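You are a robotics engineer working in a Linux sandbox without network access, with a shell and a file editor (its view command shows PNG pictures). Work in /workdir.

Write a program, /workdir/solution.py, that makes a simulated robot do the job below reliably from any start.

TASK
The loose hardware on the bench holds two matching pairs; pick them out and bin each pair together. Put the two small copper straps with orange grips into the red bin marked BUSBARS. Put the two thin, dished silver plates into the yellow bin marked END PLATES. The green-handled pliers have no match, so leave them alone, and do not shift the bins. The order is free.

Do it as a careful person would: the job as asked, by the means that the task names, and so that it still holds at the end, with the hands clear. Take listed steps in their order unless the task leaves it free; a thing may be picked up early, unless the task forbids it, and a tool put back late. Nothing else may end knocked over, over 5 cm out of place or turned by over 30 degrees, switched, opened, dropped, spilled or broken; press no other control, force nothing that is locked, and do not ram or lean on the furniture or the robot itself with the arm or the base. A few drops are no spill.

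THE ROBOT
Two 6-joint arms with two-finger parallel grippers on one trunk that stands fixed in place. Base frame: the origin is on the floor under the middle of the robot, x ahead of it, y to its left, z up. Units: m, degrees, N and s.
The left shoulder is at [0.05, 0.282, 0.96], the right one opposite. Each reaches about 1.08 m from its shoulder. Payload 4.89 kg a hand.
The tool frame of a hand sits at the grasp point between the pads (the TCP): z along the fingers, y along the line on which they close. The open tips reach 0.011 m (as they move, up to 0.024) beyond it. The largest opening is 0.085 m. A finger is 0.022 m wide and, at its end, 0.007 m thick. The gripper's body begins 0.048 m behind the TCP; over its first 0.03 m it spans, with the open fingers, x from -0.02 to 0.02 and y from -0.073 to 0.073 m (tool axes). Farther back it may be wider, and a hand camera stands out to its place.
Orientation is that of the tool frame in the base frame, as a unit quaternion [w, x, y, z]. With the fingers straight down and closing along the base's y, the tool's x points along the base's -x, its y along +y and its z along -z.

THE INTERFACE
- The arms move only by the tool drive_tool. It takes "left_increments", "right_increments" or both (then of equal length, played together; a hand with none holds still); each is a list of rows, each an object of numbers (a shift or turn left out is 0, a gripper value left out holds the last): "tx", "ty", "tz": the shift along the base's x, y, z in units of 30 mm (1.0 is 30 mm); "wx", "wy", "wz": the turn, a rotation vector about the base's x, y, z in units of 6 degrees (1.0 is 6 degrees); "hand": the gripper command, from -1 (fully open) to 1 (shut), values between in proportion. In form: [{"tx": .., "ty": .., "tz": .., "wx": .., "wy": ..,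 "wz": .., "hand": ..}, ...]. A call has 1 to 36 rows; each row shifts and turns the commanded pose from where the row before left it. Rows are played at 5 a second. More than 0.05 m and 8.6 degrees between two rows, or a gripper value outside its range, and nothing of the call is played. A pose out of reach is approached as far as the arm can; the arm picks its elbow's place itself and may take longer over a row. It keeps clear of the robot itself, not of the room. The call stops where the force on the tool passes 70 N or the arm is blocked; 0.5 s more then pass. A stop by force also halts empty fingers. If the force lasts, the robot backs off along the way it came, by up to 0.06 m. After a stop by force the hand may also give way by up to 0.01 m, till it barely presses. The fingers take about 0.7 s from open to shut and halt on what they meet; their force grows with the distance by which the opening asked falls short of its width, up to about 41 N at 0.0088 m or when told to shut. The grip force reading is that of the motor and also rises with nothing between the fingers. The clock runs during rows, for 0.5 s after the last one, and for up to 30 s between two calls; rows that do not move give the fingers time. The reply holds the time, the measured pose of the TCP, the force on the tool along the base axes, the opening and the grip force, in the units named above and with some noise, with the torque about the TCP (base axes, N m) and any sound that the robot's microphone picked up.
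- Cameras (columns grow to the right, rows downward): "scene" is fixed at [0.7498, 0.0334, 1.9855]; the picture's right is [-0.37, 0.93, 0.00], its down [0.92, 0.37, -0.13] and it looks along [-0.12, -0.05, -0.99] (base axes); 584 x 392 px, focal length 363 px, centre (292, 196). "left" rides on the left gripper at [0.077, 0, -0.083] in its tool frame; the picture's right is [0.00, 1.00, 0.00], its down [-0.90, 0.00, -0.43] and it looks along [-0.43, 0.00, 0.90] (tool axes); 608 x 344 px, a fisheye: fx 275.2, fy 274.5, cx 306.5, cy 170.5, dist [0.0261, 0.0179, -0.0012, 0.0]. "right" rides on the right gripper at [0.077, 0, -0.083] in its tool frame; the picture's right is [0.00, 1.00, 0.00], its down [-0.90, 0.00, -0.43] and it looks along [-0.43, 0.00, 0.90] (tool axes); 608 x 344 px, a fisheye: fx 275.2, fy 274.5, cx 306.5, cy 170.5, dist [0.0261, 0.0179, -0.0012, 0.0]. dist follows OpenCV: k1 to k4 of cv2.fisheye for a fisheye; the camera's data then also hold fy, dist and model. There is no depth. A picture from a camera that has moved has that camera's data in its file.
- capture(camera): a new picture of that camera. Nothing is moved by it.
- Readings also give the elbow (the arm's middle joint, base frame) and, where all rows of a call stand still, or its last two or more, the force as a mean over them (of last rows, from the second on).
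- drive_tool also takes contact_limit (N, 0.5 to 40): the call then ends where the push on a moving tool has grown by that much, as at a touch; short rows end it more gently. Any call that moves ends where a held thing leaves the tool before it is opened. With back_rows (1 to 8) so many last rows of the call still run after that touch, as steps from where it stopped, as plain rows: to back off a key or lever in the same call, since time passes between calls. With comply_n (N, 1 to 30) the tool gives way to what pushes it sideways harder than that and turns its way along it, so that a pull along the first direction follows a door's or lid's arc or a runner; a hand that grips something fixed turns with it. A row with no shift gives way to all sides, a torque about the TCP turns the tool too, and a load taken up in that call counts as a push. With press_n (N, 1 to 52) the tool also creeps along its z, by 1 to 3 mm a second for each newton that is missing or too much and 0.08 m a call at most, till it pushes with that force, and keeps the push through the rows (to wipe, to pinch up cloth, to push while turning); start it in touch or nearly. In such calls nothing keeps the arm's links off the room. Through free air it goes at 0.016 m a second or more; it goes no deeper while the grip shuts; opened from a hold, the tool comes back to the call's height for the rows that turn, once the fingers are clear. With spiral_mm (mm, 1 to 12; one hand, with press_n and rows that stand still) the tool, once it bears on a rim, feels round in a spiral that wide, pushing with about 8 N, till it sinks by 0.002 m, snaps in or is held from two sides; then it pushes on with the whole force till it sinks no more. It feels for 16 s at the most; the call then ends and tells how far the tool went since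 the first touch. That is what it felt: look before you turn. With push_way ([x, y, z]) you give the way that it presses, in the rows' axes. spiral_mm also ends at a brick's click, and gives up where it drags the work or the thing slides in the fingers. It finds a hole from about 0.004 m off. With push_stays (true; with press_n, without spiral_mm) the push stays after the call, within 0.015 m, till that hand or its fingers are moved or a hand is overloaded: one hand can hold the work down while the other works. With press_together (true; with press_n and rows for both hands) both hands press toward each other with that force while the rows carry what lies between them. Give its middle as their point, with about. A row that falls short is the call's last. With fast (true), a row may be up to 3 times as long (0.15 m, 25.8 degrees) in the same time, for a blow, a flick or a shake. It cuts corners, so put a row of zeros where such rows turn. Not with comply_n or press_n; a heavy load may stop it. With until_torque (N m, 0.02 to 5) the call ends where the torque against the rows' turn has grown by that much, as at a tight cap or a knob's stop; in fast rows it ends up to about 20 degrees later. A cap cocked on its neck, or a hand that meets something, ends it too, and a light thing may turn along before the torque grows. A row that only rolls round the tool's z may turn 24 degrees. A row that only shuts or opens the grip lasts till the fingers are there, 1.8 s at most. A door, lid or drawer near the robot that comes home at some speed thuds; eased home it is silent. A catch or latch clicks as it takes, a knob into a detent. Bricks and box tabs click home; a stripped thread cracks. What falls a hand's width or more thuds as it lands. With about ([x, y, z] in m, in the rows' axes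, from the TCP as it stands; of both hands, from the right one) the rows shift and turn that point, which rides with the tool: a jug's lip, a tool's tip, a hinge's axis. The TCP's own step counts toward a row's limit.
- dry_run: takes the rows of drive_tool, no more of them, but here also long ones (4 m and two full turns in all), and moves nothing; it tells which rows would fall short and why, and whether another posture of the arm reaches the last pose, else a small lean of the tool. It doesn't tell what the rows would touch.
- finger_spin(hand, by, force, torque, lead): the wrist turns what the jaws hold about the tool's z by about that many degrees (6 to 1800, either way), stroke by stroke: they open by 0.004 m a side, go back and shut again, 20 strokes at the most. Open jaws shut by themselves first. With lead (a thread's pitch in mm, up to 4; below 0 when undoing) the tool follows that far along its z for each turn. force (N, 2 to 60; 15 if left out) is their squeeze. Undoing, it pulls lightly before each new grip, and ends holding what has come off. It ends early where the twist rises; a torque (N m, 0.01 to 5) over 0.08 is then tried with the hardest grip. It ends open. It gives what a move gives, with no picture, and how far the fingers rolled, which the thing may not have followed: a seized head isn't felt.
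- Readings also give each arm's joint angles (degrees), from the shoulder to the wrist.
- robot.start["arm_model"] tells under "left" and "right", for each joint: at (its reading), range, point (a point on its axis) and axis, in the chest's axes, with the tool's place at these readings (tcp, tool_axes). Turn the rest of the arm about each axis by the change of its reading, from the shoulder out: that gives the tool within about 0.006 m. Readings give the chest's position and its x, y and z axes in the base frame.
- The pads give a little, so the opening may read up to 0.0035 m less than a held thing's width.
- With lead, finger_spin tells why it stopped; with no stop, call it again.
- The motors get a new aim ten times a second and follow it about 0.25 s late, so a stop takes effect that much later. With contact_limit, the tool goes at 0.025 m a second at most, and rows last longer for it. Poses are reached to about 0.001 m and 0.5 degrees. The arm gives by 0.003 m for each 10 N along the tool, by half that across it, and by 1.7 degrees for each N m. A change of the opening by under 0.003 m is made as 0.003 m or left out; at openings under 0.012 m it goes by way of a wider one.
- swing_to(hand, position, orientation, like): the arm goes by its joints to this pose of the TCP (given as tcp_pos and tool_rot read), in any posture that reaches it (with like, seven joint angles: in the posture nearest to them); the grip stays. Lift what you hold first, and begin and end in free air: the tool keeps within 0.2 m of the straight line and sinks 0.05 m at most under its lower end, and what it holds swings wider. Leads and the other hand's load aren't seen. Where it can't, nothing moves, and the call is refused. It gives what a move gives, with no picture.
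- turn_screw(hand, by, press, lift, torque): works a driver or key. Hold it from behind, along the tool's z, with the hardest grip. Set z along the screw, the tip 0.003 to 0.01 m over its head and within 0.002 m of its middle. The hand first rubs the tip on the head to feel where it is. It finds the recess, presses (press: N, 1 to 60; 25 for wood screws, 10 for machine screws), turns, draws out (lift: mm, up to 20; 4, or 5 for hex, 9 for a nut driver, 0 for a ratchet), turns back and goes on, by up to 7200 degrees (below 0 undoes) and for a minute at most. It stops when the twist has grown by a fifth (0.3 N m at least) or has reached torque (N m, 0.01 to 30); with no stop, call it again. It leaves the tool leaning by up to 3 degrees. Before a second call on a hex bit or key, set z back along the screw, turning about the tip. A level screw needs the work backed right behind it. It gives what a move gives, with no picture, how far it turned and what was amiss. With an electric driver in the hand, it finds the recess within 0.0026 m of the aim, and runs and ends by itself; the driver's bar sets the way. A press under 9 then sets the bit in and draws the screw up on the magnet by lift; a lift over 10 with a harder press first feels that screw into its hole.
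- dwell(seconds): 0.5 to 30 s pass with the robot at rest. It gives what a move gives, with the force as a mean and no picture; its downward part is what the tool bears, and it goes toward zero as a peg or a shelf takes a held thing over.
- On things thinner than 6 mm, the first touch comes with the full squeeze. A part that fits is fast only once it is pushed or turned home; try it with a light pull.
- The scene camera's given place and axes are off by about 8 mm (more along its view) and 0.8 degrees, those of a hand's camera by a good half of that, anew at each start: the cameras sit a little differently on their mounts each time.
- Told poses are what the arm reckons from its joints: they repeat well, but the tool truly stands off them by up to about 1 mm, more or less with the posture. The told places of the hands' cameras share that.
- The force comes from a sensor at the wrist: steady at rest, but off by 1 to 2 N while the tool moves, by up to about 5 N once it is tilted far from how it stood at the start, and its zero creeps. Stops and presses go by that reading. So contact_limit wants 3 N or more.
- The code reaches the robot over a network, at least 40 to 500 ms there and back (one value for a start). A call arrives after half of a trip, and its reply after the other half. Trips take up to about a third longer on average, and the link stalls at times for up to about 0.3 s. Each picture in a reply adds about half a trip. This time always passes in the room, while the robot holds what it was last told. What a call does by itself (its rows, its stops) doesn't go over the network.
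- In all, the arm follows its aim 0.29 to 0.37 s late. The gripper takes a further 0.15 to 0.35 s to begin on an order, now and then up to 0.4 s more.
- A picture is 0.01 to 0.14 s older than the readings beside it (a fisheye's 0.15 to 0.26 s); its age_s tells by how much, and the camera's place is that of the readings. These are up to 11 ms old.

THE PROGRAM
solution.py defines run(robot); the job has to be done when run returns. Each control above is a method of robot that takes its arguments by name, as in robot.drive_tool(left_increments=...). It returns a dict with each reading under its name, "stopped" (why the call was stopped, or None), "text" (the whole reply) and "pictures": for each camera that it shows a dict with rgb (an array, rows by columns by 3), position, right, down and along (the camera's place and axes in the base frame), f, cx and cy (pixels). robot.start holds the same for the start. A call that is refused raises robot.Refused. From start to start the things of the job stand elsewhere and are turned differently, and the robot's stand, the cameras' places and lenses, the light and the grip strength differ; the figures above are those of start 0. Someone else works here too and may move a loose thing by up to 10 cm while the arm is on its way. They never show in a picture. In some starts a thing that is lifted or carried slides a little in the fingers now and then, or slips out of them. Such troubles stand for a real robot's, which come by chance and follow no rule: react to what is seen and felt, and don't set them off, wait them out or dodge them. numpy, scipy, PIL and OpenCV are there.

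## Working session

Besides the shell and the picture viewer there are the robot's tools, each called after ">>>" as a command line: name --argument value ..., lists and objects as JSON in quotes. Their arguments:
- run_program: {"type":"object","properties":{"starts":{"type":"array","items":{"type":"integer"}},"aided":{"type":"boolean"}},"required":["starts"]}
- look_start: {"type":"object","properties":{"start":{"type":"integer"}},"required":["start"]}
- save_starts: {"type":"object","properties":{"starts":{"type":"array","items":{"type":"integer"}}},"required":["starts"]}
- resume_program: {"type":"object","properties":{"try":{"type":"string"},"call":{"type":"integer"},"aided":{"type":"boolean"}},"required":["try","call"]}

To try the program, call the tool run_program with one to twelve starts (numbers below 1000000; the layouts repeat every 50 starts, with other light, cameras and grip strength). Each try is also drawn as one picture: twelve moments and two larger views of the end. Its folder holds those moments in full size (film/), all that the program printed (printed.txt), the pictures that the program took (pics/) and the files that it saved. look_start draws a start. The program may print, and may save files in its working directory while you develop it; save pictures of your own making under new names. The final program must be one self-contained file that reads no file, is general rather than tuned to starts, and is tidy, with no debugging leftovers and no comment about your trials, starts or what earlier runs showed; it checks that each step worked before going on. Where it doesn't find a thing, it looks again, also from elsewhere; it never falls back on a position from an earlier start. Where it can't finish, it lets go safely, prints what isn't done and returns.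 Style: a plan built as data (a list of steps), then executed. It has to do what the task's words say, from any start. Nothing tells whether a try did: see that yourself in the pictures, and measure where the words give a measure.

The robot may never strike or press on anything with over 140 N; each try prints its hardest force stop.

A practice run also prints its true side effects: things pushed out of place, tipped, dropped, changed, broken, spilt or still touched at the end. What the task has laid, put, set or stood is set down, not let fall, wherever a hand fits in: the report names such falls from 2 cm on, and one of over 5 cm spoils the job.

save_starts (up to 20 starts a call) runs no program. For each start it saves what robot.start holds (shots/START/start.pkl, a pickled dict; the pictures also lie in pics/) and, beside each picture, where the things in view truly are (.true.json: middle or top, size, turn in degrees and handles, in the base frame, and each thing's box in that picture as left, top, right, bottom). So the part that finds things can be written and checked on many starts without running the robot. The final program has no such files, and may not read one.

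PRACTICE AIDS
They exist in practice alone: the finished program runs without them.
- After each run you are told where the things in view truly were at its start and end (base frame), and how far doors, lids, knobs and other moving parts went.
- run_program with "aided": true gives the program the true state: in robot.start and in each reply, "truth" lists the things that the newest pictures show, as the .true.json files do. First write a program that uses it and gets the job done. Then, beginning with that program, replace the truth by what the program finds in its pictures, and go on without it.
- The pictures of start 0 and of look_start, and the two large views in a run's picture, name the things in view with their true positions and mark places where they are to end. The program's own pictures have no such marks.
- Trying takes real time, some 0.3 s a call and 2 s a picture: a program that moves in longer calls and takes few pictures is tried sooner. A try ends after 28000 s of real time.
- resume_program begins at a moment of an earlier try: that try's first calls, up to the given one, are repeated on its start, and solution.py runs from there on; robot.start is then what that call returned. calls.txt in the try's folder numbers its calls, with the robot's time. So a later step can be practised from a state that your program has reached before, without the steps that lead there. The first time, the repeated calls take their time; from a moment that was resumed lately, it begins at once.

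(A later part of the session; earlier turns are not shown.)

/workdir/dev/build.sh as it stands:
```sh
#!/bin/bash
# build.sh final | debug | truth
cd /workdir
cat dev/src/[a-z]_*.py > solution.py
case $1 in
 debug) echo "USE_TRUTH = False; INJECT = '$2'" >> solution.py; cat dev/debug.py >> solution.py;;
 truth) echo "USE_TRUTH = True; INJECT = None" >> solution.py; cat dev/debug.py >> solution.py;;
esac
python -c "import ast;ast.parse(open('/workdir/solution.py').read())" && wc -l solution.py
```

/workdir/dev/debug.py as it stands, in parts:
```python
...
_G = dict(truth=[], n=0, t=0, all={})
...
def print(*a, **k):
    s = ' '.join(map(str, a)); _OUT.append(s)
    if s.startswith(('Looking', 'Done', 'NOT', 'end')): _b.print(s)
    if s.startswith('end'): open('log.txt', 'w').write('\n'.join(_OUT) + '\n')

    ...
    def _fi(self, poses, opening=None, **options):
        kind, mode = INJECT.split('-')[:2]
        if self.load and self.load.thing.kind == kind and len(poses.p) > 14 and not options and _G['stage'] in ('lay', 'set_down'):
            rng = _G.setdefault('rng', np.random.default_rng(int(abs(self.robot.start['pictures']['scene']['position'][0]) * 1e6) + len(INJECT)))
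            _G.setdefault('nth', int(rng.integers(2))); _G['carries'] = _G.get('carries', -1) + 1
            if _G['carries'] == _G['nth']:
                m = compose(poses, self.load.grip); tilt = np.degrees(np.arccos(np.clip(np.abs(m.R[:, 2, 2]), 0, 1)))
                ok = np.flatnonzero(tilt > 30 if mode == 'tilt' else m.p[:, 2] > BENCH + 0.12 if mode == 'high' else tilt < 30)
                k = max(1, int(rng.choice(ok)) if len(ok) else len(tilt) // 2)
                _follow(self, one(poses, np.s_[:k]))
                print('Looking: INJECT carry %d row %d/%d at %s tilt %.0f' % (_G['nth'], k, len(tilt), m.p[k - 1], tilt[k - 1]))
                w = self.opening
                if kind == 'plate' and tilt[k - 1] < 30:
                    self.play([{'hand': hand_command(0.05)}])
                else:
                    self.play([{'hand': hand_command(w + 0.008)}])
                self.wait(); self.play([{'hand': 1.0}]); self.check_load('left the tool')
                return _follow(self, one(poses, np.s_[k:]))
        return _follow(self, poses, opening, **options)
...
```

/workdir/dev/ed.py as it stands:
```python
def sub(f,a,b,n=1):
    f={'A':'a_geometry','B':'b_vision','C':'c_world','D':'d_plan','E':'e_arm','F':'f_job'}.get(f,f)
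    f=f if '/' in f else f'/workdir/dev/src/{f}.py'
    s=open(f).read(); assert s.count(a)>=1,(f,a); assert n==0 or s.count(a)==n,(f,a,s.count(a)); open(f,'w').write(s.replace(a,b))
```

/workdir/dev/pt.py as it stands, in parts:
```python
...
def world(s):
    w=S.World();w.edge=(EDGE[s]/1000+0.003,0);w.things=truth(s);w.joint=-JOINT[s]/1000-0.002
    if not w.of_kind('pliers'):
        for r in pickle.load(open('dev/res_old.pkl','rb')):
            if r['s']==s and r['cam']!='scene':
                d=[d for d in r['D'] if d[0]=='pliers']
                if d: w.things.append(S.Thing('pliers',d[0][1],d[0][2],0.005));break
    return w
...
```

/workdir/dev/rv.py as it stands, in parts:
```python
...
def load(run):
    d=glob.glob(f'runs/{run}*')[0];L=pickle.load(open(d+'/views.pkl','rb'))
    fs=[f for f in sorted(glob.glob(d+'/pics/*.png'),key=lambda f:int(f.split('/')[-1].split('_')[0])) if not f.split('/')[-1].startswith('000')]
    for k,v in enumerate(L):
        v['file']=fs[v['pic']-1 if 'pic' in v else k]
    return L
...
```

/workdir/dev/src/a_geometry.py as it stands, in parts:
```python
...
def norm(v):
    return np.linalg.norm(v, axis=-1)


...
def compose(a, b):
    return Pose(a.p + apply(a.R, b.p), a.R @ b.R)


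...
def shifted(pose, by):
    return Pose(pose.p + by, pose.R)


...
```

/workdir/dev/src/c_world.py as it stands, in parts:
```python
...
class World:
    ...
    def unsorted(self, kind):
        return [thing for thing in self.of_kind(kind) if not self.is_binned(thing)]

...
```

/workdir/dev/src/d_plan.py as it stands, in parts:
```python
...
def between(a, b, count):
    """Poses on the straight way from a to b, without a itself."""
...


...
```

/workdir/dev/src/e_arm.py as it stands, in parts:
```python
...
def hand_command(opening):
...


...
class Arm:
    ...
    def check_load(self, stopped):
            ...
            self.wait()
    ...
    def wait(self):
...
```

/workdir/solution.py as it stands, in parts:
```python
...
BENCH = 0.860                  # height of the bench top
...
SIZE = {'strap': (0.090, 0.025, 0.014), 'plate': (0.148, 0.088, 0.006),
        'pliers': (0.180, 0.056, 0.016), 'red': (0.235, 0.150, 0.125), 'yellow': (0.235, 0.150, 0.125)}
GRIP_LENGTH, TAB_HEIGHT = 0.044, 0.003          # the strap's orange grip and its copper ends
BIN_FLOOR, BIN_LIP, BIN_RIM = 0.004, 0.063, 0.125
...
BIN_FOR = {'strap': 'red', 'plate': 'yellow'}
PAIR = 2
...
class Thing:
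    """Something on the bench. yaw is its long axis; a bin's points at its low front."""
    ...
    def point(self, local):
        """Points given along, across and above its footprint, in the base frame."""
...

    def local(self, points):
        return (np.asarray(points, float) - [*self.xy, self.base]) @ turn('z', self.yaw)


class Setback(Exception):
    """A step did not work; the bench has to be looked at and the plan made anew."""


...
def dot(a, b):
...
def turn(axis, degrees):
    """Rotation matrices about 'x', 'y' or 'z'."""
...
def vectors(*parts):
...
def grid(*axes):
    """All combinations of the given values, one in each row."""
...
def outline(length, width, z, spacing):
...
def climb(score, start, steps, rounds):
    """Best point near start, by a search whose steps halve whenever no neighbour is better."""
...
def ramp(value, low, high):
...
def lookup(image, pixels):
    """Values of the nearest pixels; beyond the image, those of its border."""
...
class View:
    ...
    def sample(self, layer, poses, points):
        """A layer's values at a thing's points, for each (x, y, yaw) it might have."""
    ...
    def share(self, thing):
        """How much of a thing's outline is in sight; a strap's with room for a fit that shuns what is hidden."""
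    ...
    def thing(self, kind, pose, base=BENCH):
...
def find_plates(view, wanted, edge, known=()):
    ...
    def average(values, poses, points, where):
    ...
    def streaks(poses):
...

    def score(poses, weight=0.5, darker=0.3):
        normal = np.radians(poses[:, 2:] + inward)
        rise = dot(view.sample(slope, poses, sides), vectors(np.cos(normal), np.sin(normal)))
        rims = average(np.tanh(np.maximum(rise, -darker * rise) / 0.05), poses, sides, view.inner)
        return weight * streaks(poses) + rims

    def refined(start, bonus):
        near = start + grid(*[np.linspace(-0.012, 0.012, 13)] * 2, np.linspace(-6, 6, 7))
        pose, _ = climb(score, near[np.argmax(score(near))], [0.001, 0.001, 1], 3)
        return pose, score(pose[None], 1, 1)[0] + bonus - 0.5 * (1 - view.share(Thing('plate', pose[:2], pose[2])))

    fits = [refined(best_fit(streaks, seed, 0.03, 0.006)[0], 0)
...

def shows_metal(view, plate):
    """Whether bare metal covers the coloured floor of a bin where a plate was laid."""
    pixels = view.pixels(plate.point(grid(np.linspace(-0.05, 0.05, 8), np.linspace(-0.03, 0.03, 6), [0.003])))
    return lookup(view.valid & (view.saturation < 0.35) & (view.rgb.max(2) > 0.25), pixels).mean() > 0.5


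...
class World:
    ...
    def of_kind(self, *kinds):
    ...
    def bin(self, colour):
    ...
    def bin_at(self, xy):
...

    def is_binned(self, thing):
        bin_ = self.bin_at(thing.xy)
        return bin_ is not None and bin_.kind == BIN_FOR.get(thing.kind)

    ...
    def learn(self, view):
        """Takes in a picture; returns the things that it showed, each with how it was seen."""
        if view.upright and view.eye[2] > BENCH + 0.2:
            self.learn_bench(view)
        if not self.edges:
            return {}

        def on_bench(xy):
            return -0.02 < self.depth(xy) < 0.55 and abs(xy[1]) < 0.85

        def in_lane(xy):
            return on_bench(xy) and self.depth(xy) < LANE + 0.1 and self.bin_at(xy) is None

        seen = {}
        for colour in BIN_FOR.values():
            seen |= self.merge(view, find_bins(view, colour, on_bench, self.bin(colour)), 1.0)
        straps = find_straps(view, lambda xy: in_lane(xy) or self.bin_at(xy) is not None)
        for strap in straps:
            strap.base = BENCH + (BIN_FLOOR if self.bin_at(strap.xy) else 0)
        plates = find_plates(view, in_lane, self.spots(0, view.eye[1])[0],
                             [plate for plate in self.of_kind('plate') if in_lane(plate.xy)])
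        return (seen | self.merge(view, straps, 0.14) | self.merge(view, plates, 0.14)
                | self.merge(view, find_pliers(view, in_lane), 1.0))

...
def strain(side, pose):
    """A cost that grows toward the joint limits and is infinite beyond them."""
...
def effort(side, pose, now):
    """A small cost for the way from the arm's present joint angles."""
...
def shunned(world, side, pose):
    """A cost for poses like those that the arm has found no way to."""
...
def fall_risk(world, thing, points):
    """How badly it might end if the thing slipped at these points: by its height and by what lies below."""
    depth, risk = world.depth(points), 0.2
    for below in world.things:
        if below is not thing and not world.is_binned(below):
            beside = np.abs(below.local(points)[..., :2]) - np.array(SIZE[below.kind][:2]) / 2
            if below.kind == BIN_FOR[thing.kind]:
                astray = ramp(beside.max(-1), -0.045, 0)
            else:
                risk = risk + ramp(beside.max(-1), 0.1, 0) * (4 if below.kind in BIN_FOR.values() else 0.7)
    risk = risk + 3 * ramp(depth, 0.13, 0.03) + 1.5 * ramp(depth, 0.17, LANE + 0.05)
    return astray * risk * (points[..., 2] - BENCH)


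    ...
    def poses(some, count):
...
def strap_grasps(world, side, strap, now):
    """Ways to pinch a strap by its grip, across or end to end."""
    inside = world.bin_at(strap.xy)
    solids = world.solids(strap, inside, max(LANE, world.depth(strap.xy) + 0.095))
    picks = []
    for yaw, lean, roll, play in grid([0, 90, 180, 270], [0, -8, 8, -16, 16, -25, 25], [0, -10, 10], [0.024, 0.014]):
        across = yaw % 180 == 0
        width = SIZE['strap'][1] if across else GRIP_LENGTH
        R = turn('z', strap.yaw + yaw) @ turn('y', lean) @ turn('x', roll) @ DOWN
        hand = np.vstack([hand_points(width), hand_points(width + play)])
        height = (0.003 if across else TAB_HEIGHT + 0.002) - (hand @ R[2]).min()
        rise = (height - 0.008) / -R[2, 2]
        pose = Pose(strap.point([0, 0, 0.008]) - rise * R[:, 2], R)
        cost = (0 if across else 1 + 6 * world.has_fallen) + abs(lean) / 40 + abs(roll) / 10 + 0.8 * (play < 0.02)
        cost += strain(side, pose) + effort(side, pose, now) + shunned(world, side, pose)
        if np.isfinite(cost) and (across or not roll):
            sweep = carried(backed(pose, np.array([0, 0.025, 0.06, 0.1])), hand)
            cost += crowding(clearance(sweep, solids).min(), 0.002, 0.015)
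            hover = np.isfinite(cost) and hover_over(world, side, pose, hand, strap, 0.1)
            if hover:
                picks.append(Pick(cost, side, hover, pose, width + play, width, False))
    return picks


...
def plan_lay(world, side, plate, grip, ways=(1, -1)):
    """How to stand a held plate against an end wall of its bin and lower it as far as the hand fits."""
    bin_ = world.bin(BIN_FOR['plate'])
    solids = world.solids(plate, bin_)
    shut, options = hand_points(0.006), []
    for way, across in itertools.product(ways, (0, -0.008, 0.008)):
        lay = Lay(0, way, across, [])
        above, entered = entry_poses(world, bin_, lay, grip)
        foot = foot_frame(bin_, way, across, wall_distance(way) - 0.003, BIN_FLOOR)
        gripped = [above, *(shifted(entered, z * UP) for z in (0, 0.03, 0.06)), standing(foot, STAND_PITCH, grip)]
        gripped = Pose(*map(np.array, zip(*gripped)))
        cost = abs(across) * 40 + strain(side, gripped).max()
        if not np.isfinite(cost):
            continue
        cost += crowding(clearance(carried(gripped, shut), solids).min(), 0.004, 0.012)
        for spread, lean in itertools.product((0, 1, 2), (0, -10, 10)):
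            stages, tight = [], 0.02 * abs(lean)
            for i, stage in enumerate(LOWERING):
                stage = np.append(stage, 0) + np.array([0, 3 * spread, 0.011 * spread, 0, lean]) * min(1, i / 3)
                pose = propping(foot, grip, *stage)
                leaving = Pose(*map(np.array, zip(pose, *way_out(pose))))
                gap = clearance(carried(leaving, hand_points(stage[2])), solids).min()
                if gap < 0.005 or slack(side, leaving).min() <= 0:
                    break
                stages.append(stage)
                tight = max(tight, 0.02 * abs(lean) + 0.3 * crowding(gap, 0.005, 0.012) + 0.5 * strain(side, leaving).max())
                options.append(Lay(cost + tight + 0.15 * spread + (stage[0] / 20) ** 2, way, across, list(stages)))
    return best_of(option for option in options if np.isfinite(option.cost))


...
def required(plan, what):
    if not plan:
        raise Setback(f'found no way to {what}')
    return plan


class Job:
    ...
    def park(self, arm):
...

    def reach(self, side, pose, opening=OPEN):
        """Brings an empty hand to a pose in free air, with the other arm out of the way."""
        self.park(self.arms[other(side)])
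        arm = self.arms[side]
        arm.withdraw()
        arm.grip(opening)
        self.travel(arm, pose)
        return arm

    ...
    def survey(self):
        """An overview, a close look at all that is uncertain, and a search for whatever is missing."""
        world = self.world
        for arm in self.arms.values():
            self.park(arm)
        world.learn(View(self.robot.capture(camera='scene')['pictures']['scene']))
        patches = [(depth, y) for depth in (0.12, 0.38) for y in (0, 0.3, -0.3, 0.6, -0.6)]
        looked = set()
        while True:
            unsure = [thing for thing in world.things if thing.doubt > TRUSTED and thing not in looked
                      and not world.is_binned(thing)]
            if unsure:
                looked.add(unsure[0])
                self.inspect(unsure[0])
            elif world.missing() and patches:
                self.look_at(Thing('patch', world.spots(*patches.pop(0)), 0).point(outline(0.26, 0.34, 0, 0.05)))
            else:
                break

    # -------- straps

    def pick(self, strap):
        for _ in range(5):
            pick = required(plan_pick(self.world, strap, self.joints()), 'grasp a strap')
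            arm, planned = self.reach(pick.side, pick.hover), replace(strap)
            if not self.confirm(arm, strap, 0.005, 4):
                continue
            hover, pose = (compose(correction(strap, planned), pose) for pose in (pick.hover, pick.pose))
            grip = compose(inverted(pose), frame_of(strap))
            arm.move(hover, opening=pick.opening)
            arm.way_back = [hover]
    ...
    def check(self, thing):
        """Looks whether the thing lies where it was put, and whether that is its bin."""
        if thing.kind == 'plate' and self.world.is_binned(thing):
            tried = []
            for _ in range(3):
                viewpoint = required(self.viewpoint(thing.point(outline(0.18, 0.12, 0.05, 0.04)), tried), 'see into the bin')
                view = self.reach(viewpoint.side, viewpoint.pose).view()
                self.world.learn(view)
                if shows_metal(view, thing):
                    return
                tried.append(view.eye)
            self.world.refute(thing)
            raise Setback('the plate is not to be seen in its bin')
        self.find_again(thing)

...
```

>>> run_program --starts '[58,59,60,61,62,63]' --aided true

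```text
start 58: the program ran to its end; ended at 1052 s after 498 calls; force stops 0; side effects: endplate was dropped, not set down; end plate was let fall 17 cm into its place; picture: runs/032_start58/film.png
truly, at the start (base frame, m): copper busbar middle [0.715, 0.339, 0.867], turned 175.0 degrees; parts bin middle [0.857, 0.152, 0.922], turned -89.0 degrees; copper busbar middle [0.701, -0.129, 0.867], turned -60.0 degrees; end plate middle [0.632, 0.189, 0.863], turned 1.0 degrees; parts bin middle [0.9, -0.107, 0.922], turned -152.0 degrees; end plate middle [0.683, -0.29, 0.863], turned -6.0 degrees; pliers middle [0.671, 0.48, 0.868], turned 0.0 degrees
truly, at the end (base frame, m): copper busbar middle [0.882, 0.168, 0.871], turned 92.0 degrees; parts bin middle [0.857, 0.152, 0.922], turned -89.0 degrees; copper busbar middle [0.831, 0.167, 0.871], turned -89.0 degrees; end plate middle [0.89, -0.16, 0.867], turned 115.0 degrees; parts bin middle [0.883, -0.124, 0.922], turned -155.0 degrees; end plate middle [0.9, -0.158, 0.873], turned -65.0 degrees; press screw handwheel middle [0.89, -0.56, 0.946], turned to 0.0 degrees (shut 0.0, open 1800.0); press jaw middle [1.03, -0.56, 0.926], slid to 0.0 (shut 0.0, open 0.02); bench scale middle [0.915, -0.8, 0.869], turned -90.0 degrees; bench scale tare button middle [0.829, -0.855, 0.879], slid to -0.0 (shut 0.0, open 0.002); conveyor mains switch middle [1.12, -0.749, 0.933], turned to 90.0 degrees (shut 0.0, open 90.0)
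truly, parts that move: tester power switch turns from 0 (shut) to 90 (open) degrees: 0 at the start, 0 to 0 on the way, 0 at the end; tester probe lid turns from 0 (shut) to 108 (open) degrees: 108 at the start, 108 to 108 on the way, 108 at the end; tester mode dial turns from 0 (shut) to 100 (open) degrees: 0 at the start, 0 to 0 on the way, 0 at the end; tester start button slides from 0 (shut) to 5 (open) mm: -0 at the start, -0 to -0 on the way, -0 at the end; reader trigger button slides from 0 (shut) to 5 (open) mm: -0 at the start, -0 to -0 on the way, -0 at the end; press screw handwheel turns from 0 (shut) to 1800 (open) degrees: 0 at the start, 0 to 0 on the way, 0 at the end; bench scale tare button slides from 0 (shut) to 2 (open) mm: -0 at the start, -0 to -0 on the way, -0 at the end; press jaw slides from 0 (shut) to 20 (open) mm: 0 at the start, 0 to 0 on the way, 0 at the end
Looking: INJECT carry 0 row 27/33 at [ 0.902 -0.143  1.087] tilt 30
Looking again: the plate slipped out of the fingers.
Done: 2 of 2 straps are in the red bin.
NOT DONE: 1 of 2 plates are in the yellow bin.
end t=1052 calls 498 pics 73 cpu 116

start 59: the program ran to its end; ended at 1356 s after 619 calls; force stops 0; side effects: parts bin was pushed out of place; endplate was dropped, not set down; end plate was let fall 16 cm into its place; picture: runs/032_start59/film.png
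truly, at the start (base frame, m): copper busbar middle [0.654, 0.273, 0.867], turned 48.0 degrees; parts bin middle [0.92, 0.159, 0.922], turned -90.0 degrees; copper busbar middle [0.639, -0.073, 0.867], turned -47.0 degrees; end plate middle [0.705, 0.137, 0.863], turned -12.0 degrees; parts bin middle [0.928, -0.111, 0.922], turned -124.0 degrees; end plate middle [0.656, -0.252, 0.863], turned -173.0 degrees
truly, at the end (base frame, m): copper busbar middle [0.966, 0.162, 0.871], turned 52.0 degrees; parts bin middle [0.92, 0.159, 0.922], turned -90.0 degrees; copper busbar middle [0.888, 0.173, 0.871], turned -130.0 degrees; end plate middle [1.048, -0.208, 0.937], turned 145.0 degrees; parts bin middle [0.959, -0.154, 0.922], turned -125.0 degrees; end plate middle [0.97, -0.163, 0.867], turned 145.0 degrees; press screw handwheel middle [0.94, -0.51, 0.946], turned to 0.0 degrees (shut 0.0, open 1800.0); press jaw middle [1.08, -0.51, 0.926], slid to 0.0 (shut 0.0, open 0.02); bench scale middle [0.965, -0.75, 0.869], turned -90.0 degrees; bench scale tare button middle [0.879, -0.805, 0.879], slid to -0.0 (shut 0.0, open 0.002); conveyor mains switch middle [1.17, -0.699, 0.933], turned to 90.0 degrees (shut 0.0, open 90.0); conveyor direction dial middle [1.17, -0.761, 0.933], turned to 0.0 degrees (shut 0.0, open 90.0)
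truly, parts that move: tester power switch turns from 0 (shut) to 90 (open) degrees: 0 at the start, 0 to 0 on the way, 0 at the end; tester start button slides from 0 (shut) to 5 (open) mm: -0 at the start, -0 to -0 on the way, -0 at the end; tester mode dial turns from 0 (shut) to 100 (open) degrees: 0 at the start, 0 to 0 on the way, 0 at the end; press screw handwheel turns from 0 (shut) to 1800 (open) degrees: 0 at the start, 0 to 0 on the way, 0 at the end; tester probe lid turns from 0 (shut) to 108 (open) degrees: 108 at the start, 108 to 108 on the way, 108 at the end; bench scale tare button slides from 0 (shut) to 2 (open) mm: -0 at the start, -0 to -0 on the way, -0 at the end; press jaw slides from 0 (shut) to 20 (open) mm: 0 at the start, 0 to 0 on the way, 0 at the end; reader trigger button slides from 0 (shut) to 5 (open) mm: -0 at the start, -0 to -0 on the way, -0 at the end
Looking: INJECT carry 0 row 28/31 at [ 0.966 -0.137  1.107] tilt 44
Looking again: the plate slipped out of the fingers.
Looking again: the right hand met something unexpected.
Looking again: the right hand met something unexpected.
Looking again: the plate slipped out of the fingers.
Done: 2 of 2 straps are in the red bin.
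NOT DONE: 1 of 2 plates are in the yellow bin.
end t=1356 calls 619 pics 87 cpu 149

start 60: the program ran to its end; ended at 829 s after 428 calls; force stops 0; side effects: endplate was dropped, not set down; end plate was let fall 19 cm into its place; picture: runs/032_start60/film.png
truly, at the start (base frame, m): copper busbar middle [0.773, 0.361, 0.867], turned -47.0 degrees; parts bin middle [0.937, 0.174, 0.922], turned 0.0 degrees; copper busbar middle [0.774, 0.064, 0.867], turned -92.0 degrees; end plate middle [0.641, 0.28, 0.863], turned -99.0 degrees; parts bin middle [0.883, -0.153, 0.922], turned 16.0 degrees; end plate middle [0.695, -0.252, 0.863], turned -93.0 degrees
truly, at the end (base frame, m): copper busbar middle [0.966, 0.196, 0.871], turned -70.0 degrees; parts bin middle [0.937, 0.174, 0.922], turned 0.0 degrees; copper busbar middle [0.951, 0.122, 0.871], turned -41.0 degrees; end plate middle [0.868, -0.111, 0.867], turned -74.0 degrees; parts bin middle [0.878, -0.145, 0.922], turned 16.0 degrees; end plate middle [0.858, -0.116, 0.873], turned -72.0 degrees; press screw handwheel middle [0.94, -0.51, 0.946], turned to 0.0 degrees (shut 0.0, open 1800.0); press jaw middle [1.08, -0.51, 0.926], slid to 0.0 (shut 0.0, open 0.02); bench scale middle [0.965, -0.75, 0.869], turned -90.0 degrees; bench scale tare button middle [0.879, -0.805, 0.879], slid to -0.0 (shut 0.0, open 0.002); conveyor mains switch middle [1.17, -0.699, 0.933], turned to 90.0 degrees (shut 0.0, open 90.0); conveyor direction dial middle [1.17, -0.761, 0.933], turned to 0.0 degrees (shut 0.0, open 90.0)
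truly, parts that move: tester power switch turns from 0 (shut) to 90 (open) degrees: 0 at the start, 0 to 0 on the way, 0 at the end; tester probe lid turns from 0 (shut) to 108 (open) degrees: 108 at the start, 108 to 108 on the way, 108 at the end; tester mode dial turns from 0 (shut) to 100 (open) degrees: 0 at the start, 0 to 0 on the way, 0 at the end; tester start button slides from 0 (shut) to 5 (open) mm: -0 at the start, -0 to -0 on the way, -0 at the end; press screw handwheel turns from 0 (shut) to 1800 (open) degrees: 0 at the start, 0 to 0 on the way, 0 at the end; reader trigger button slides from 0 (shut) to 5 (open) mm: -0 at the start, -0 to -0 on the way, -0 at the end; press jaw slides from 0 (shut) to 20 (open) mm: 0 at the start, 0 to 0 on the way, 0 at the end; bench scale tare button slides from 0 (shut) to 2 (open) mm: -0 at the start, -0 to -0 on the way, -0 at the end
Looking: INJECT carry 1 row 19/26 at [ 0.866 -0.107  1.086] tilt 30
Looking again: the plate slipped out of the fingers.
Done: 2 of 2 straps are in the red bin.
NOT DONE: 1 of 2 plates are in the yellow bin.
end t=828 calls 428 pics 70 cpu 123

start 61: the program ran to its end; ended at 722 s after 374 calls; force stops 0; side effects: endplate was dropped, not set down; end plate was let fall 22 cm into its place; picture: runs/032_start61/film.png
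truly, at the start (base frame, m): copper busbar middle [0.629, 0.603, 0.867], turned -19.0 degrees; parts bin middle [0.87, 0.25, 0.922], turned -90.0 degrees; copper busbar middle [0.619, 0.033, 0.867], turned 76.0 degrees; end plate middle [0.683, 0.425, 0.863], turned 2.0 degrees; parts bin middle [0.877, 0.019, 0.922], turned 156.0 degrees; end plate middle [0.751, -0.217, 0.863], turned 12.0 degrees; pliers middle [0.671, 0.512, 0.868], turned 0.0 degrees
truly, at the end (base frame, m): copper busbar middle [0.917, 0.267, 0.871], turned -133.0 degrees; parts bin middle [0.87, 0.254, 0.922], turned -91.0 degrees; copper busbar middle [0.846, 0.256, 0.871], turned 86.0 degrees; end plate middle [0.866, 0.083, 0.9], turned -110.0 degrees; parts bin middle [0.859, 0.032, 0.922], turned 160.0 degrees; end plate middle [0.843, -0.004, 0.883], turned -110.0 degrees; press screw handwheel middle [0.89, -0.51, 0.946], turned to 0.0 degrees (shut 0.0, open 1800.0); press jaw middle [1.03, -0.51, 0.926], slid to 0.0 (shut 0.0, open 0.02); bench scale middle [0.915, -0.75, 0.869], turned -90.0 degrees; bench scale tare button middle [0.829, -0.805, 0.879], slid to -0.0 (shut 0.0, open 0.002); conveyor mains switch middle [1.12, -0.699, 0.933], turned to 90.0 degrees (shut 0.0, open 90.0); conveyor direction dial middle [1.12, -0.761, 0.933], turned to 0.0 degrees (shut 0.0, open 90.0)
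truly, parts that move: tester probe lid turns from 0 (shut) to 108 (open) degrees: 108 at the start, 108 to 108 on the way, 108 at the end; tester power switch turns from 0 (shut) to 90 (open) degrees: 0 at the start, 0 to 0 on the way, 0 at the end; tester mode dial turns from 0 (shut) to 100 (open) degrees: 0 at the start, 0 to 0 on the way, 0 at the end; press screw handwheel turns from 0 (shut) to 1800 (open) degrees: 0 at the start, 0 to 0 on the way, 0 at the end; tester start button slides from 0 (shut) to 5 (open) mm: -0 at the start, -0 to -0 on the way, -0 at the end; bench scale tare button slides from 0 (shut) to 2 (open) mm: -0 at the start, -0 to -0 on the way, -0 at the end; press jaw slides from 0 (shut) to 20 (open) mm: 0 at the start, 0 to 0 on the way, 0 at the end; reader trigger button slides from 0 (shut) to 5 (open) mm: -0 at the start, -0 to -0 on the way, -0 at the end
Looking again: the strap slipped out of the fingers.
Looking: INJECT carry 0 row 26/32 at [0.873 0.063 1.122] tilt 25
Looking again: the plate slipped out of the fingers.
Done: 2 of 2 straps are in the red bin.
NOT DONE: 1 of 2 plates are in the yellow bin.
end t=722 calls 374 pics 55 cpu 82

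start 62: the program ran to its end; ended at 1113 s after 570 calls; force stops 0; side effects: endplate was dropped, not set down; end plate was let fall 18 cm into its place; picture: runs/032_start62/film.png
truly, at the start (base frame, m): copper busbar middle [0.551, 0.26, 0.867], turned -170.0 degrees; parts bin middle [0.82, 0.21, 0.922], turned -90.0 degrees; copper busbar middle [0.725, 0.069, 0.867], turned 66.0 degrees; end plate middle [0.584, 0.118, 0.863], turned -100.0 degrees; parts bin middle [0.883, -0.157, 0.922], turned -163.0 degrees; end plate middle [0.71, -0.287, 0.863], turned 92.0 degrees; pliers middle [0.621, 0.472, 0.868], turned 0.0 degrees
truly, at the end (base frame, m): copper busbar middle [0.818, 0.196, 0.871], turned -90.0 degrees; parts bin middle [0.82, 0.21, 0.922], turned -90.0 degrees; copper busbar middle [0.769, 0.198, 0.871], turned 91.0 degrees; end plate middle [0.883, -0.199, 0.867], turned -73.0 degrees; parts bin middle [0.885, -0.161, 0.922], turned -163.0 degrees; end plate middle [0.895, -0.197, 0.873], turned 107.0 degrees; press screw handwheel middle [0.84, -0.56, 0.946], turned to 0.0 degrees (shut 0.0, open 1800.0); press jaw middle [0.98, -0.56, 0.926], slid to 0.0 (shut 0.0, open 0.02); bench scale middle [0.865, -0.8, 0.869], turned -90.0 degrees; bench scale tare button middle [0.779, -0.855, 0.879], slid to -0.0 (shut 0.0, open 0.002); conveyor mains switch middle [1.07, -0.749, 0.933], turned to 90.0 degrees (shut 0.0, open 90.0); conveyor direction dial middle [1.07, -0.811, 0.933], turned to 0.0 degrees (shut 0.0, open 90.0)
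truly, parts that move: tester probe lid turns from 0 (shut) to 108 (open) degrees: 108 at the start, 108 to 108 on the way, 108 at the end; tester power switch turns from 0 (shut) to 90 (open) degrees: 0 at the start, 0 to 0 on the way, 0 at the end; tester mode dial turns from 0 (shut) to 100 (open) degrees: 0 at the start, 0 to 0 on the way, 0 at the end; tester start button slides from 0 (shut) to 5 (open) mm: -0 at the start, -0 to -0 on the way, -0 at the end; press screw handwheel turns from 0 (shut) to 1800 (open) degrees: 0 at the start, 0 to 0 on the way, 0 at the end; reader trigger button slides from 0 (shut) to 5 (open) mm: -0 at the start, -0 to -0 on the way, -0 at the end; press jaw slides from 0 (shut) to 20 (open) mm: 0 at the start, 0 to 0 on the way, 0 at the end; bench scale tare button slides from 0 (shut) to 2 (open) mm: -0 at the start, -0 to -0 on the way, -0 at the end
Looking again: the strap slipped out of the fingers.
Looking: INJECT carry 0 row 35/40 at [ 0.899 -0.201  1.106] tilt 37
Looking again: the plate slipped out of the fingers.
Done: 2 of 2 straps are in the red bin.
NOT DONE: 1 of 2 plates are in the yellow bin.
end t=1113 calls 570 pics 88 cpu 130

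start 63: the program ran to its end; ended at 968 s after 537 calls; force stops 0; side effects: endplate was dropped, not set down; end plate was let fall 15 cm into its place; picture: runs/032_start63/film.png
truly, at the start (base frame, m): copper busbar middle [0.765, 0.234, 0.867], turned 91.0 degrees; parts bin middle [0.874, 0.174, 0.922], turned -180.0 degrees; copper busbar middle [0.605, -0.091, 0.867], turned 128.0 degrees; end plate middle [0.621, 0.069, 0.863], turned -117.0 degrees; parts bin middle [0.829, -0.163, 0.922], turned -170.0 degrees; end plate middle [0.62, -0.244, 0.863], turned -24.0 degrees; pliers middle [0.671, 0.343, 0.868], turned 0.0 degrees
truly, at the end (base frame, m): copper busbar middle [0.842, 0.174, 0.871], turned 90.0 degrees; parts bin middle [0.874, 0.174, 0.922], turned -180.0 degrees; copper busbar middle [0.904, 0.183, 0.871], turned 99.0 degrees; end plate middle [0.826, -0.208, 0.867], turned -83.0 degrees; parts bin middle [0.818, -0.175, 0.922], turned -173.0 degrees; end plate middle [0.844, -0.209, 0.873], turned -83.0 degrees; press screw handwheel middle [0.89, -0.56, 0.946], turned to 0.0 degrees (shut 0.0, open 1800.0); press jaw middle [1.03, -0.56, 0.926], slid to 0.0 (shut 0.0, open 0.02); bench scale middle [0.915, -0.8, 0.869], turned -90.0 degrees; bench scale tare button middle [0.829, -0.855, 0.879], slid to -0.0 (shut 0.0, open 0.002); conveyor mains switch middle [1.12, -0.749, 0.933], turned to 90.0 degrees (shut 0.0, open 90.0); conveyor direction dial middle [1.12, -0.811, 0.933], turned to 0.0 degrees (shut 0.0, open 90.0)
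truly, parts that move: tester probe lid turns from 0 (shut) to 108 (open) degrees: 108 at the start, 108 to 108 on the way, 108 at the end; tester power switch turns from 0 (shut) to 90 (open) degrees: 0 at the start, 0 to 0 on the way, 0 at the end; tester mode dial turns from 0 (shut) to 100 (open) degrees: 0 at the start, 0 to 0 on the way, 0 at the end; tester start button slides from 0 (shut) to 5 (open) mm: -0 at the start, -0 to -0 on the way, -0 at the end; press screw handwheel turns from 0 (shut) to 1800 (open) degrees: 0 at the start, 0 to 0 on the way, 0 at the end; bench scale tare button slides from 0 (shut) to 2 (open) mm: -0 at the start, -0 to -0 on the way, -0 at the end; press jaw slides from 0 (shut) to 20 (open) mm: 0 at the start, 0 to 0 on the way, 0 at the end; reader trigger button slides from 0 (shut) to 5 (open) mm: -0 at the start, -0 to -0 on the way, -0 at the end
Looking again: the strap slipped out of the fingers.
Looking: INJECT carry 0 row 28/34 at [ 0.835 -0.21   1.091] tilt 37
Looking again: the plate slipped out of the fingers.
Done: 2 of 2 straps are in the red bin.
NOT DONE: 1 of 2 plates are in the yellow bin.
end t=968 calls 537 pics 79 cpu 141
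```

```bash
cd /workdir; for f in runs/03[012]*/log.txt; do grep -B3 -A8 "strap slipped" $f | grep -E "set_down|left the tool|inspect strap|take op" | cut -c1-100 | sed "s|^|${f:5:11} |"; done | grep -v "take op" | awk '{$2=$2};1' | sed 's/stop: stopped in//; s/: the held thing left the tool//' | head -70
```

```text
030_start12 [44] t=87 set_down strap [0.551 0.262] 9
030_start12 [46]  row 10 (left hand)
030_start12 [52] t=101 inspect strap [0.722 0.063] 68
030_start12 [57] t=114 inspect strap [0.629 0.252] 5
030_start12 [76] t=160 set_down strap [0.625 0.251] 11
030_start12 [78]  row 13 (left hand)
030_start12 [84] t=176 inspect strap [0.725 0.068] 68
030_start3/ [49] t=97 set_down strap [ 0.518 -0.444] 62
030_start3/ [51]  row 21 (right hand)
030_start3/ [57] t=114 inspect strap [0.569 0.14 ] 122
030_start3/ [76] t=160 set_down strap [0.568 0.139] 121
030_start3/ [78]  row 7 (right hand)
030_start3/ [84] t=174 inspect strap [0.659 0.014] 28
030_start8/ [55] t=102 set_down strap [ 0.702 -0.129] 122
030_start8/ [57]  row 7 (left hand)
030_start8/ [63] t=115 inspect strap [0.716 0.34 ] -5
030_start8/ [68] t=124 inspect strap [ 0.66 -0.02] 135
030_start8/ [127]  row 4 (left hand)
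030_start8/ [134] t=244 inspect strap [0.732 0.386] 178
031_start16 [49]  row 2 (right hand)
031_start16 [56] t=96 inspect strap [ 0.582 -0.024] 14
031_start16 [61] t=107 inspect strap [ 0.565 -0.303] 172
031_start19 [69] t=142 set_down strap [ 0.684 -0.19 ] 34
031_start19 [71]  row 7 (left hand)
031_start19 [77] t=156 inspect strap [ 0.71 -0.098] 44
031_start55 [66] t=151 set_down strap [0.639 0.021] 136
031_start55 [68]  row 12 (left hand)
031_start55 [74] t=167 inspect strap [ 0.688 -0.031] 175
032_start61 [44] t=85 set_down strap [0.619 0.034] 76
032_start61 [46]  row 19 (left hand)
032_start61 [52] t=100 inspect strap [0.629 0.603] 161
032_start62 [45] t=92 set_down strap [0.55 0.261] 11
032_start62 [47]  row 1 (left hand)
032_start62 [53] t=103 inspect strap [0.719 0.056] 65
032_start62 [58] t=115 inspect strap [0.549 0.243] 7
032_start63 [60]  row 9 (left hand)
032_start63 [67] t=116 inspect strap [0.765 0.236] 91
```

```bash
cd /workdir; cat > /tmp/e1.py <<'EOF'
from ed import sub
sub('A', """    def local(self, points):
        return (np.asarray(points, float) - [*self.xy, self.base]) @ turn('z', self.yaw)
""", """    def local(self, points):
        return (np.asarray(points, float) - [*self.xy, self.base]) @ turn('z', self.yaw)

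    def beyond(self, points):
        \"\"\"How far the points lie outside its footprint; negative within it.\"\"\"
        return (np.abs(self.local(points)[..., :2]) - np.array(SIZE[self.kind][:2]) / 2).max(-1)
""")
sub('D', """            beside = np.abs(below.local(points)[..., :2]) - np.array(SIZE[below.kind][:2]) / 2
            if below.kind == BIN_FOR[thing.kind]:
                astray = ramp(beside.max(-1), -0.045, 0)
            else:
                risk = risk + ramp(beside.max(-1), 0.1, 0) * (4 if below.kind in BIN_FOR.values() else 0.7)
""", """            if below.kind == BIN_FOR[thing.kind]:
                astray = ramp(below.beyond(points), -0.045, 0)
            else:
                risk = risk + ramp(below.beyond(points), 0.1, 0) * (4 if below.kind in BIN_FOR.values() else 0.7)
""")
sub('B', """def shows_metal(view, plate):
    \"\"\"Whether bare metal covers the coloured floor of a bin where a plate was laid.\"\"\"
    pixels = view.pixels(plate.point(grid(np.linspace(-0.05, 0.05, 8), np.linspace(-0.03, 0.03, 6), [0.003])))
    return lookup(view.valid & (view.saturation < 0.35) & (view.rgb.max(2) > 0.25), pixels).mean() > 0.5
""", """def is_metal(view, points):
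    \"\"\"Whether bare metal covers the coloured floor of a bin at these points.\"\"\"
    return lookup(view.valid & (view.saturation < 0.35) & (view.rgb.max(2) > 0.25), view.pixels(points))


def shows_plate(view, plate):
    points = plate.point(grid(np.linspace(-0.05, 0.05, 8), np.linspace(-0.03, 0.03, 6), [0.003]))
    return is_metal(view, points).mean() > 0.5


def find_fallen_plate(view, bin_, known):
    \"\"\"A plate that lies in the bin in any way, from metal that the known plates do not account for.\"\"\"
    floor = bin_.point(grid(np.linspace(-0.1, 0.1, 41), np.linspace(-0.06, 0.06, 25), [0.012]))
    spare = np.all([is_metal(view, floor)] + [plate.beyond(floor) > 0.012 for plate in known], 0)
    if spare.mean() < (0.05 if known else 0.2):
        return []
    return [Thing('plate', floor[spare].mean(0)[:2], bin_.yaw, 0.02, BENCH + BIN_FLOOR)]
""")
sub('B', """    def score(poses, weight=0.5, darker=0.3):
        normal = np.radians(poses[:, 2:] + inward)
        rise = dot(view.sample(slope, poses, sides), vectors(np.cos(normal), np.sin(normal)))
        rims = average(np.tanh(np.maximum(rise, -darker * rise) / 0.05), poses, sides, view.inner)
        return weight * streaks(poses) + rims

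    def refined(start, bonus):
        near = start + grid(*[np.linspace(-0.012, 0.012, 13)] * 2, np.linspace(-6, 6, 7))
        pose, _ = climb(score, near[np.argmax(score(near))], [0.001, 0.001, 1], 3)
        return pose, score(pose[None], 1, 1)[0] + bonus - 0.5 * (1 - view.share(Thing('plate', pose[:2], pose[2])))
""", """    def rims(poses, darker):
        \"\"\"Steps in brightness along the outline; those to a darker inside count by the given share.\"\"\"
        normal = np.radians(poses[:, 2:] + inward)
        rise = dot(view.sample(slope, poses, sides), vectors(np.cos(normal), np.sin(normal)))
        return average(np.tanh(np.maximum(rise, -darker * rise) / 0.05), poses, sides, view.inner)

    def score(poses):
        return streaks(poses) / 2 + rims(poses, 0.3)

    def refined(start, bonus):
        near = start + grid(*[np.linspace(-0.012, 0.012, 13)] * 2, np.linspace(-6, 6, 7))
        pose, _ = climb(score, near[np.argmax(score(near))], [0.001, 0.001, 1], 3)
        hidden = 1 - view.share(Thing('plate', pose[:2], pose[2]))
        return pose, (streaks(pose[None]) + rims(pose[None], 1))[0] + bonus - hidden / 2
""")
sub('C', """    def is_binned(self, thing):""", """    def floor_at(self, xy, margin=0.0):
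        \"\"\"Height of what a thing would lie on there: the bench, a bin's floor, or plates within the margin.\"\"\"
        plates = [plate for plate in self.of_kind('plate') if plate.beyond([*xy, 0]) < margin]
        return BENCH + (BIN_FLOOR if self.bin_at(xy) else 0) + len(plates) * SIZE['plate'][2]

    def is_binned(self, thing):""")
sub('C', "strap.base = BENCH + (BIN_FLOOR if self.bin_at(strap.xy) else 0)", "strap.base = self.floor_at(strap.xy)")
sub('C', """    def floor_at(self, xy, margin=0.0):
        \"\"\"Height of what a thing would lie on there: the bench, a bin's floor, or plates within the margin.\"\"\"
        plates = [plate for plate in self.of_kind('plate') if plate.beyond([*xy, 0]) < margin]
""", """    def floor_at(self, xy):
        \"\"\"Height of what a strap would lie on there: the bench, a bin's floor or a plate.\"\"\"
        plates = [plate for plate in self.of_kind('plate') if plate.beyond([*xy, 0]) < 0]
""")
sub('D', """    for yaw, lean, roll, play in grid([0, 90, 180, 270], [0, -8, 8, -16, 16, -25, 25], [0, -10, 10], [0.024, 0.014]):
        across = yaw % 180 == 0
        width""", """    for yaw, lean, roll, play, lift in grid([0, 90, 180, 270], [0, -8, 8, -16, 16, -25, 25], [0, -10, 10],
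                                            [0.024, 0.014], [0, SIZE['plate'][2]]):
        across = yaw % 180 == 0
        if roll and (lift or not across) or lift and not across:
            continue
        width""")
sub('D', "height = (0.003 if across else TAB_HEIGHT + 0.002)", "height = (0.003 + lift if across else TAB_HEIGHT + 0.002)")
sub('D', """        cost = (0 if across else 1 + 6 * world.has_fallen) + abs(lean) / 40 + abs(roll) / 10 + 0.8 * (play < 0.02)
        cost += strain(side, pose) + effort(side, pose, now) + shunned(world, side, pose)
        if np.isfinite(cost) and (across or not roll):""", """        cost = (800 * lift if across else 1 + 6 * world.has_fallen) + abs(lean) / 40 + abs(roll) / 10
        cost += 0.8 * (play < 0.02) + strain(side, pose) + effort(side, pose, now) + shunned(world, side, pose)
        if np.isfinite(cost):""")
sub('D', """    \"\"\"Ways to pinch a strap by its grip, across or end to end.\"\"\"""", """    \"\"\"Ways to pinch a strap by its grip: across, if need be with the tips over a plate, or end to end.\"\"\"""")
sub('D', "if roll and (lift or not across) or lift and not across:", "if bool(roll) + bool(lift) > across:")
sub('F', """            else:
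                break

    # -------- straps""", """            else:
                break
        bin_ = world.bin(BIN_FOR['plate'])
        if bin_ and len(world.of_kind('plate')) < PAIR:
            view = self.view_into(bin_)
            world.things += find_fallen_plate(view, bin_, world.of_kind('plate'))

    def view_into(self, thing, avoid=()):
        \"\"\"A view from above of a bin, or of a thing in it.\"\"\"
        points = thing.point(outline(*np.add(SIZE[thing.kind][:2], 0.03), 0.05, 0.04))
        viewpoint = required(self.viewpoint(points, avoid), 'see into the bin')
        view = self.reach(viewpoint.side, viewpoint.pose).view()
        self.world.learn(view)
        return view

    # -------- straps""")
sub('F', """                viewpoint = required(self.viewpoint(thing.point(outline(0.18, 0.12, 0.05, 0.04)), tried), 'see into the bin')
                view = self.reach(viewpoint.side, viewpoint.pose).view()
                self.world.learn(view)
                if shows_metal(view, thing):""", """                view = self.view_into(thing, tried)
                if shows_plate(view, thing):""")
sub('F', """            view = self.view_into(bin_)
            world.things += find_fallen_plate(view, bin_, world.of_kind('plate'))
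""", """            view = self.view_into(bin_)
            world.things += find_fallen_plate(view, bin_, list(filter(world.is_binned, world.of_kind('plate'))))
""")
sub('F', """                if not plan:
                    break
""", """                if not plan:
                    self.park_both()
                    break
""")
sub('F', """        for arm in self.arms.values():
            self.park(arm)
        world.learn(View""", """        self.park_both()
        world.learn(View""")
sub('F', """    def reach(self, side""", """    def park_both(self):
        for arm in self.arms.values():
            self.park(arm)

    def reach(self, side""")
EOF
PYTHONPATH=dev python /tmp/e1.py; dev/build.sh debug; sed -n '/^def strap_grasps/,/^def plan_pick/p' solution.py
```

```text
2077 solution.py
def strap_grasps(world, side, strap, now):
    """Ways to pinch a strap by its grip: across, if need be with the tips over a plate, or end to end."""
    inside = world.bin_at(strap.xy)
    solids = world.solids(strap, inside, max(LANE, world.depth(strap.xy) + 0.095))
    picks = []
    for yaw, lean, roll, play, lift in grid([0, 90, 180, 270], [0, -8, 8, -16, 16, -25, 25], [0, -10, 10],
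                                            [0.024, 0.014], [0, SIZE['plate'][2]]):
        across = yaw % 180 == 0
        if bool(roll) + bool(lift) > across:
            continue
        width = SIZE['strap'][1] if across else GRIP_LENGTH
        R = turn('z', strap.yaw + yaw) @ turn('y', lean) @ turn('x', roll) @ DOWN
        hand = np.vstack([hand_points(width), hand_points(width + play)])
        height = (0.003 + lift if across else TAB_HEIGHT + 0.002) - (hand @ R[2]).min()
        rise = (height - 0.008) / -R[2, 2]
        pose = Pose(strap.point([0, 0, 0.008]) - rise * R[:, 2], R)
        cost = (800 * lift if across else 1 + 6 * world.has_fallen) + abs(lean) / 40 + abs(roll) / 10
        cost += 0.8 * (play < 0.02) + strain(side, pose) + effort(side, pose, now) + shunned(world, side, pose)
        if np.isfinite(cost):
            sweep = carried(backed(pose, np.array([0, 0.025, 0.06, 0.1])), hand)
            cost += crowding(clearance(sweep, solids).min(), 0.002, 0.015)
            hover = np.isfinite(cost) and hover_over(world, side, pose, hand, strap, 0.1)
            if hover:
                picks.append(Pick(cost, side, hover, pose, width + play, width, False))
    return picks


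def plan_pick(world, strap, now):
```

```bash
cd /workdir; cat > /tmp/e1.py <<'EOF'
from ed import sub
sub('D', """    picks = []
    for yaw, lean, roll, play, lift in grid([0, 90, 180, 270], [0, -8, 8, -16, 16, -25, 25], [0, -10, 10],
                                            [0.024, 0.014], [0, SIZE['plate'][2]]):
        across = yaw % 180 == 0
        if bool(roll) + bool(lift) > across:
            continue
""", """    styles = np.vstack([grid([0, 180], [0, -10, 10], [0]), grid([0, 180], [0], [0.006]), grid([90, 270], [0], [0])])
    picks = []
    for (yaw, roll, lift), lean, play in itertools.product(styles, (0, -8, 8, -16, 16, -25, 25), (0.024, 0.014)):
        across = yaw % 180 == 0
""")
sub('dev/debug.py', """            if _G['carries'] == _G['nth']:
""", """            if _G['carries'] == _G['nth'] and mode == 'onplate':
                w = _G['job'].world; m = compose(self.pose, self.load.grip)
                p = min(w.unsorted('plate'), key=lambda p: norm(p.xy - m.p[:2]))
                to = p.point([rng.uniform(-0.08, 0.08), rng.uniform(-0.06, 0.06), 0.05])
                print('Looking: INJECT onto plate at', p.local(to))
                goal = shifted(self.pose, to - m.p)
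                _follow(self, between(self.pose, goal, 14)); self.wait()
                self.play([{'hand': hand_command(self.opening + 0.008)}])
                self.wait(); self.play([{'hand': 1.0}]); self.check_load('left the tool')
            elif _G['carries'] == _G['nth']:
""")
EOF
PYTHONPATH=dev python /tmp/e1.py; dev/build.sh debug strap-onplate
```

```text
2084 solution.py
```

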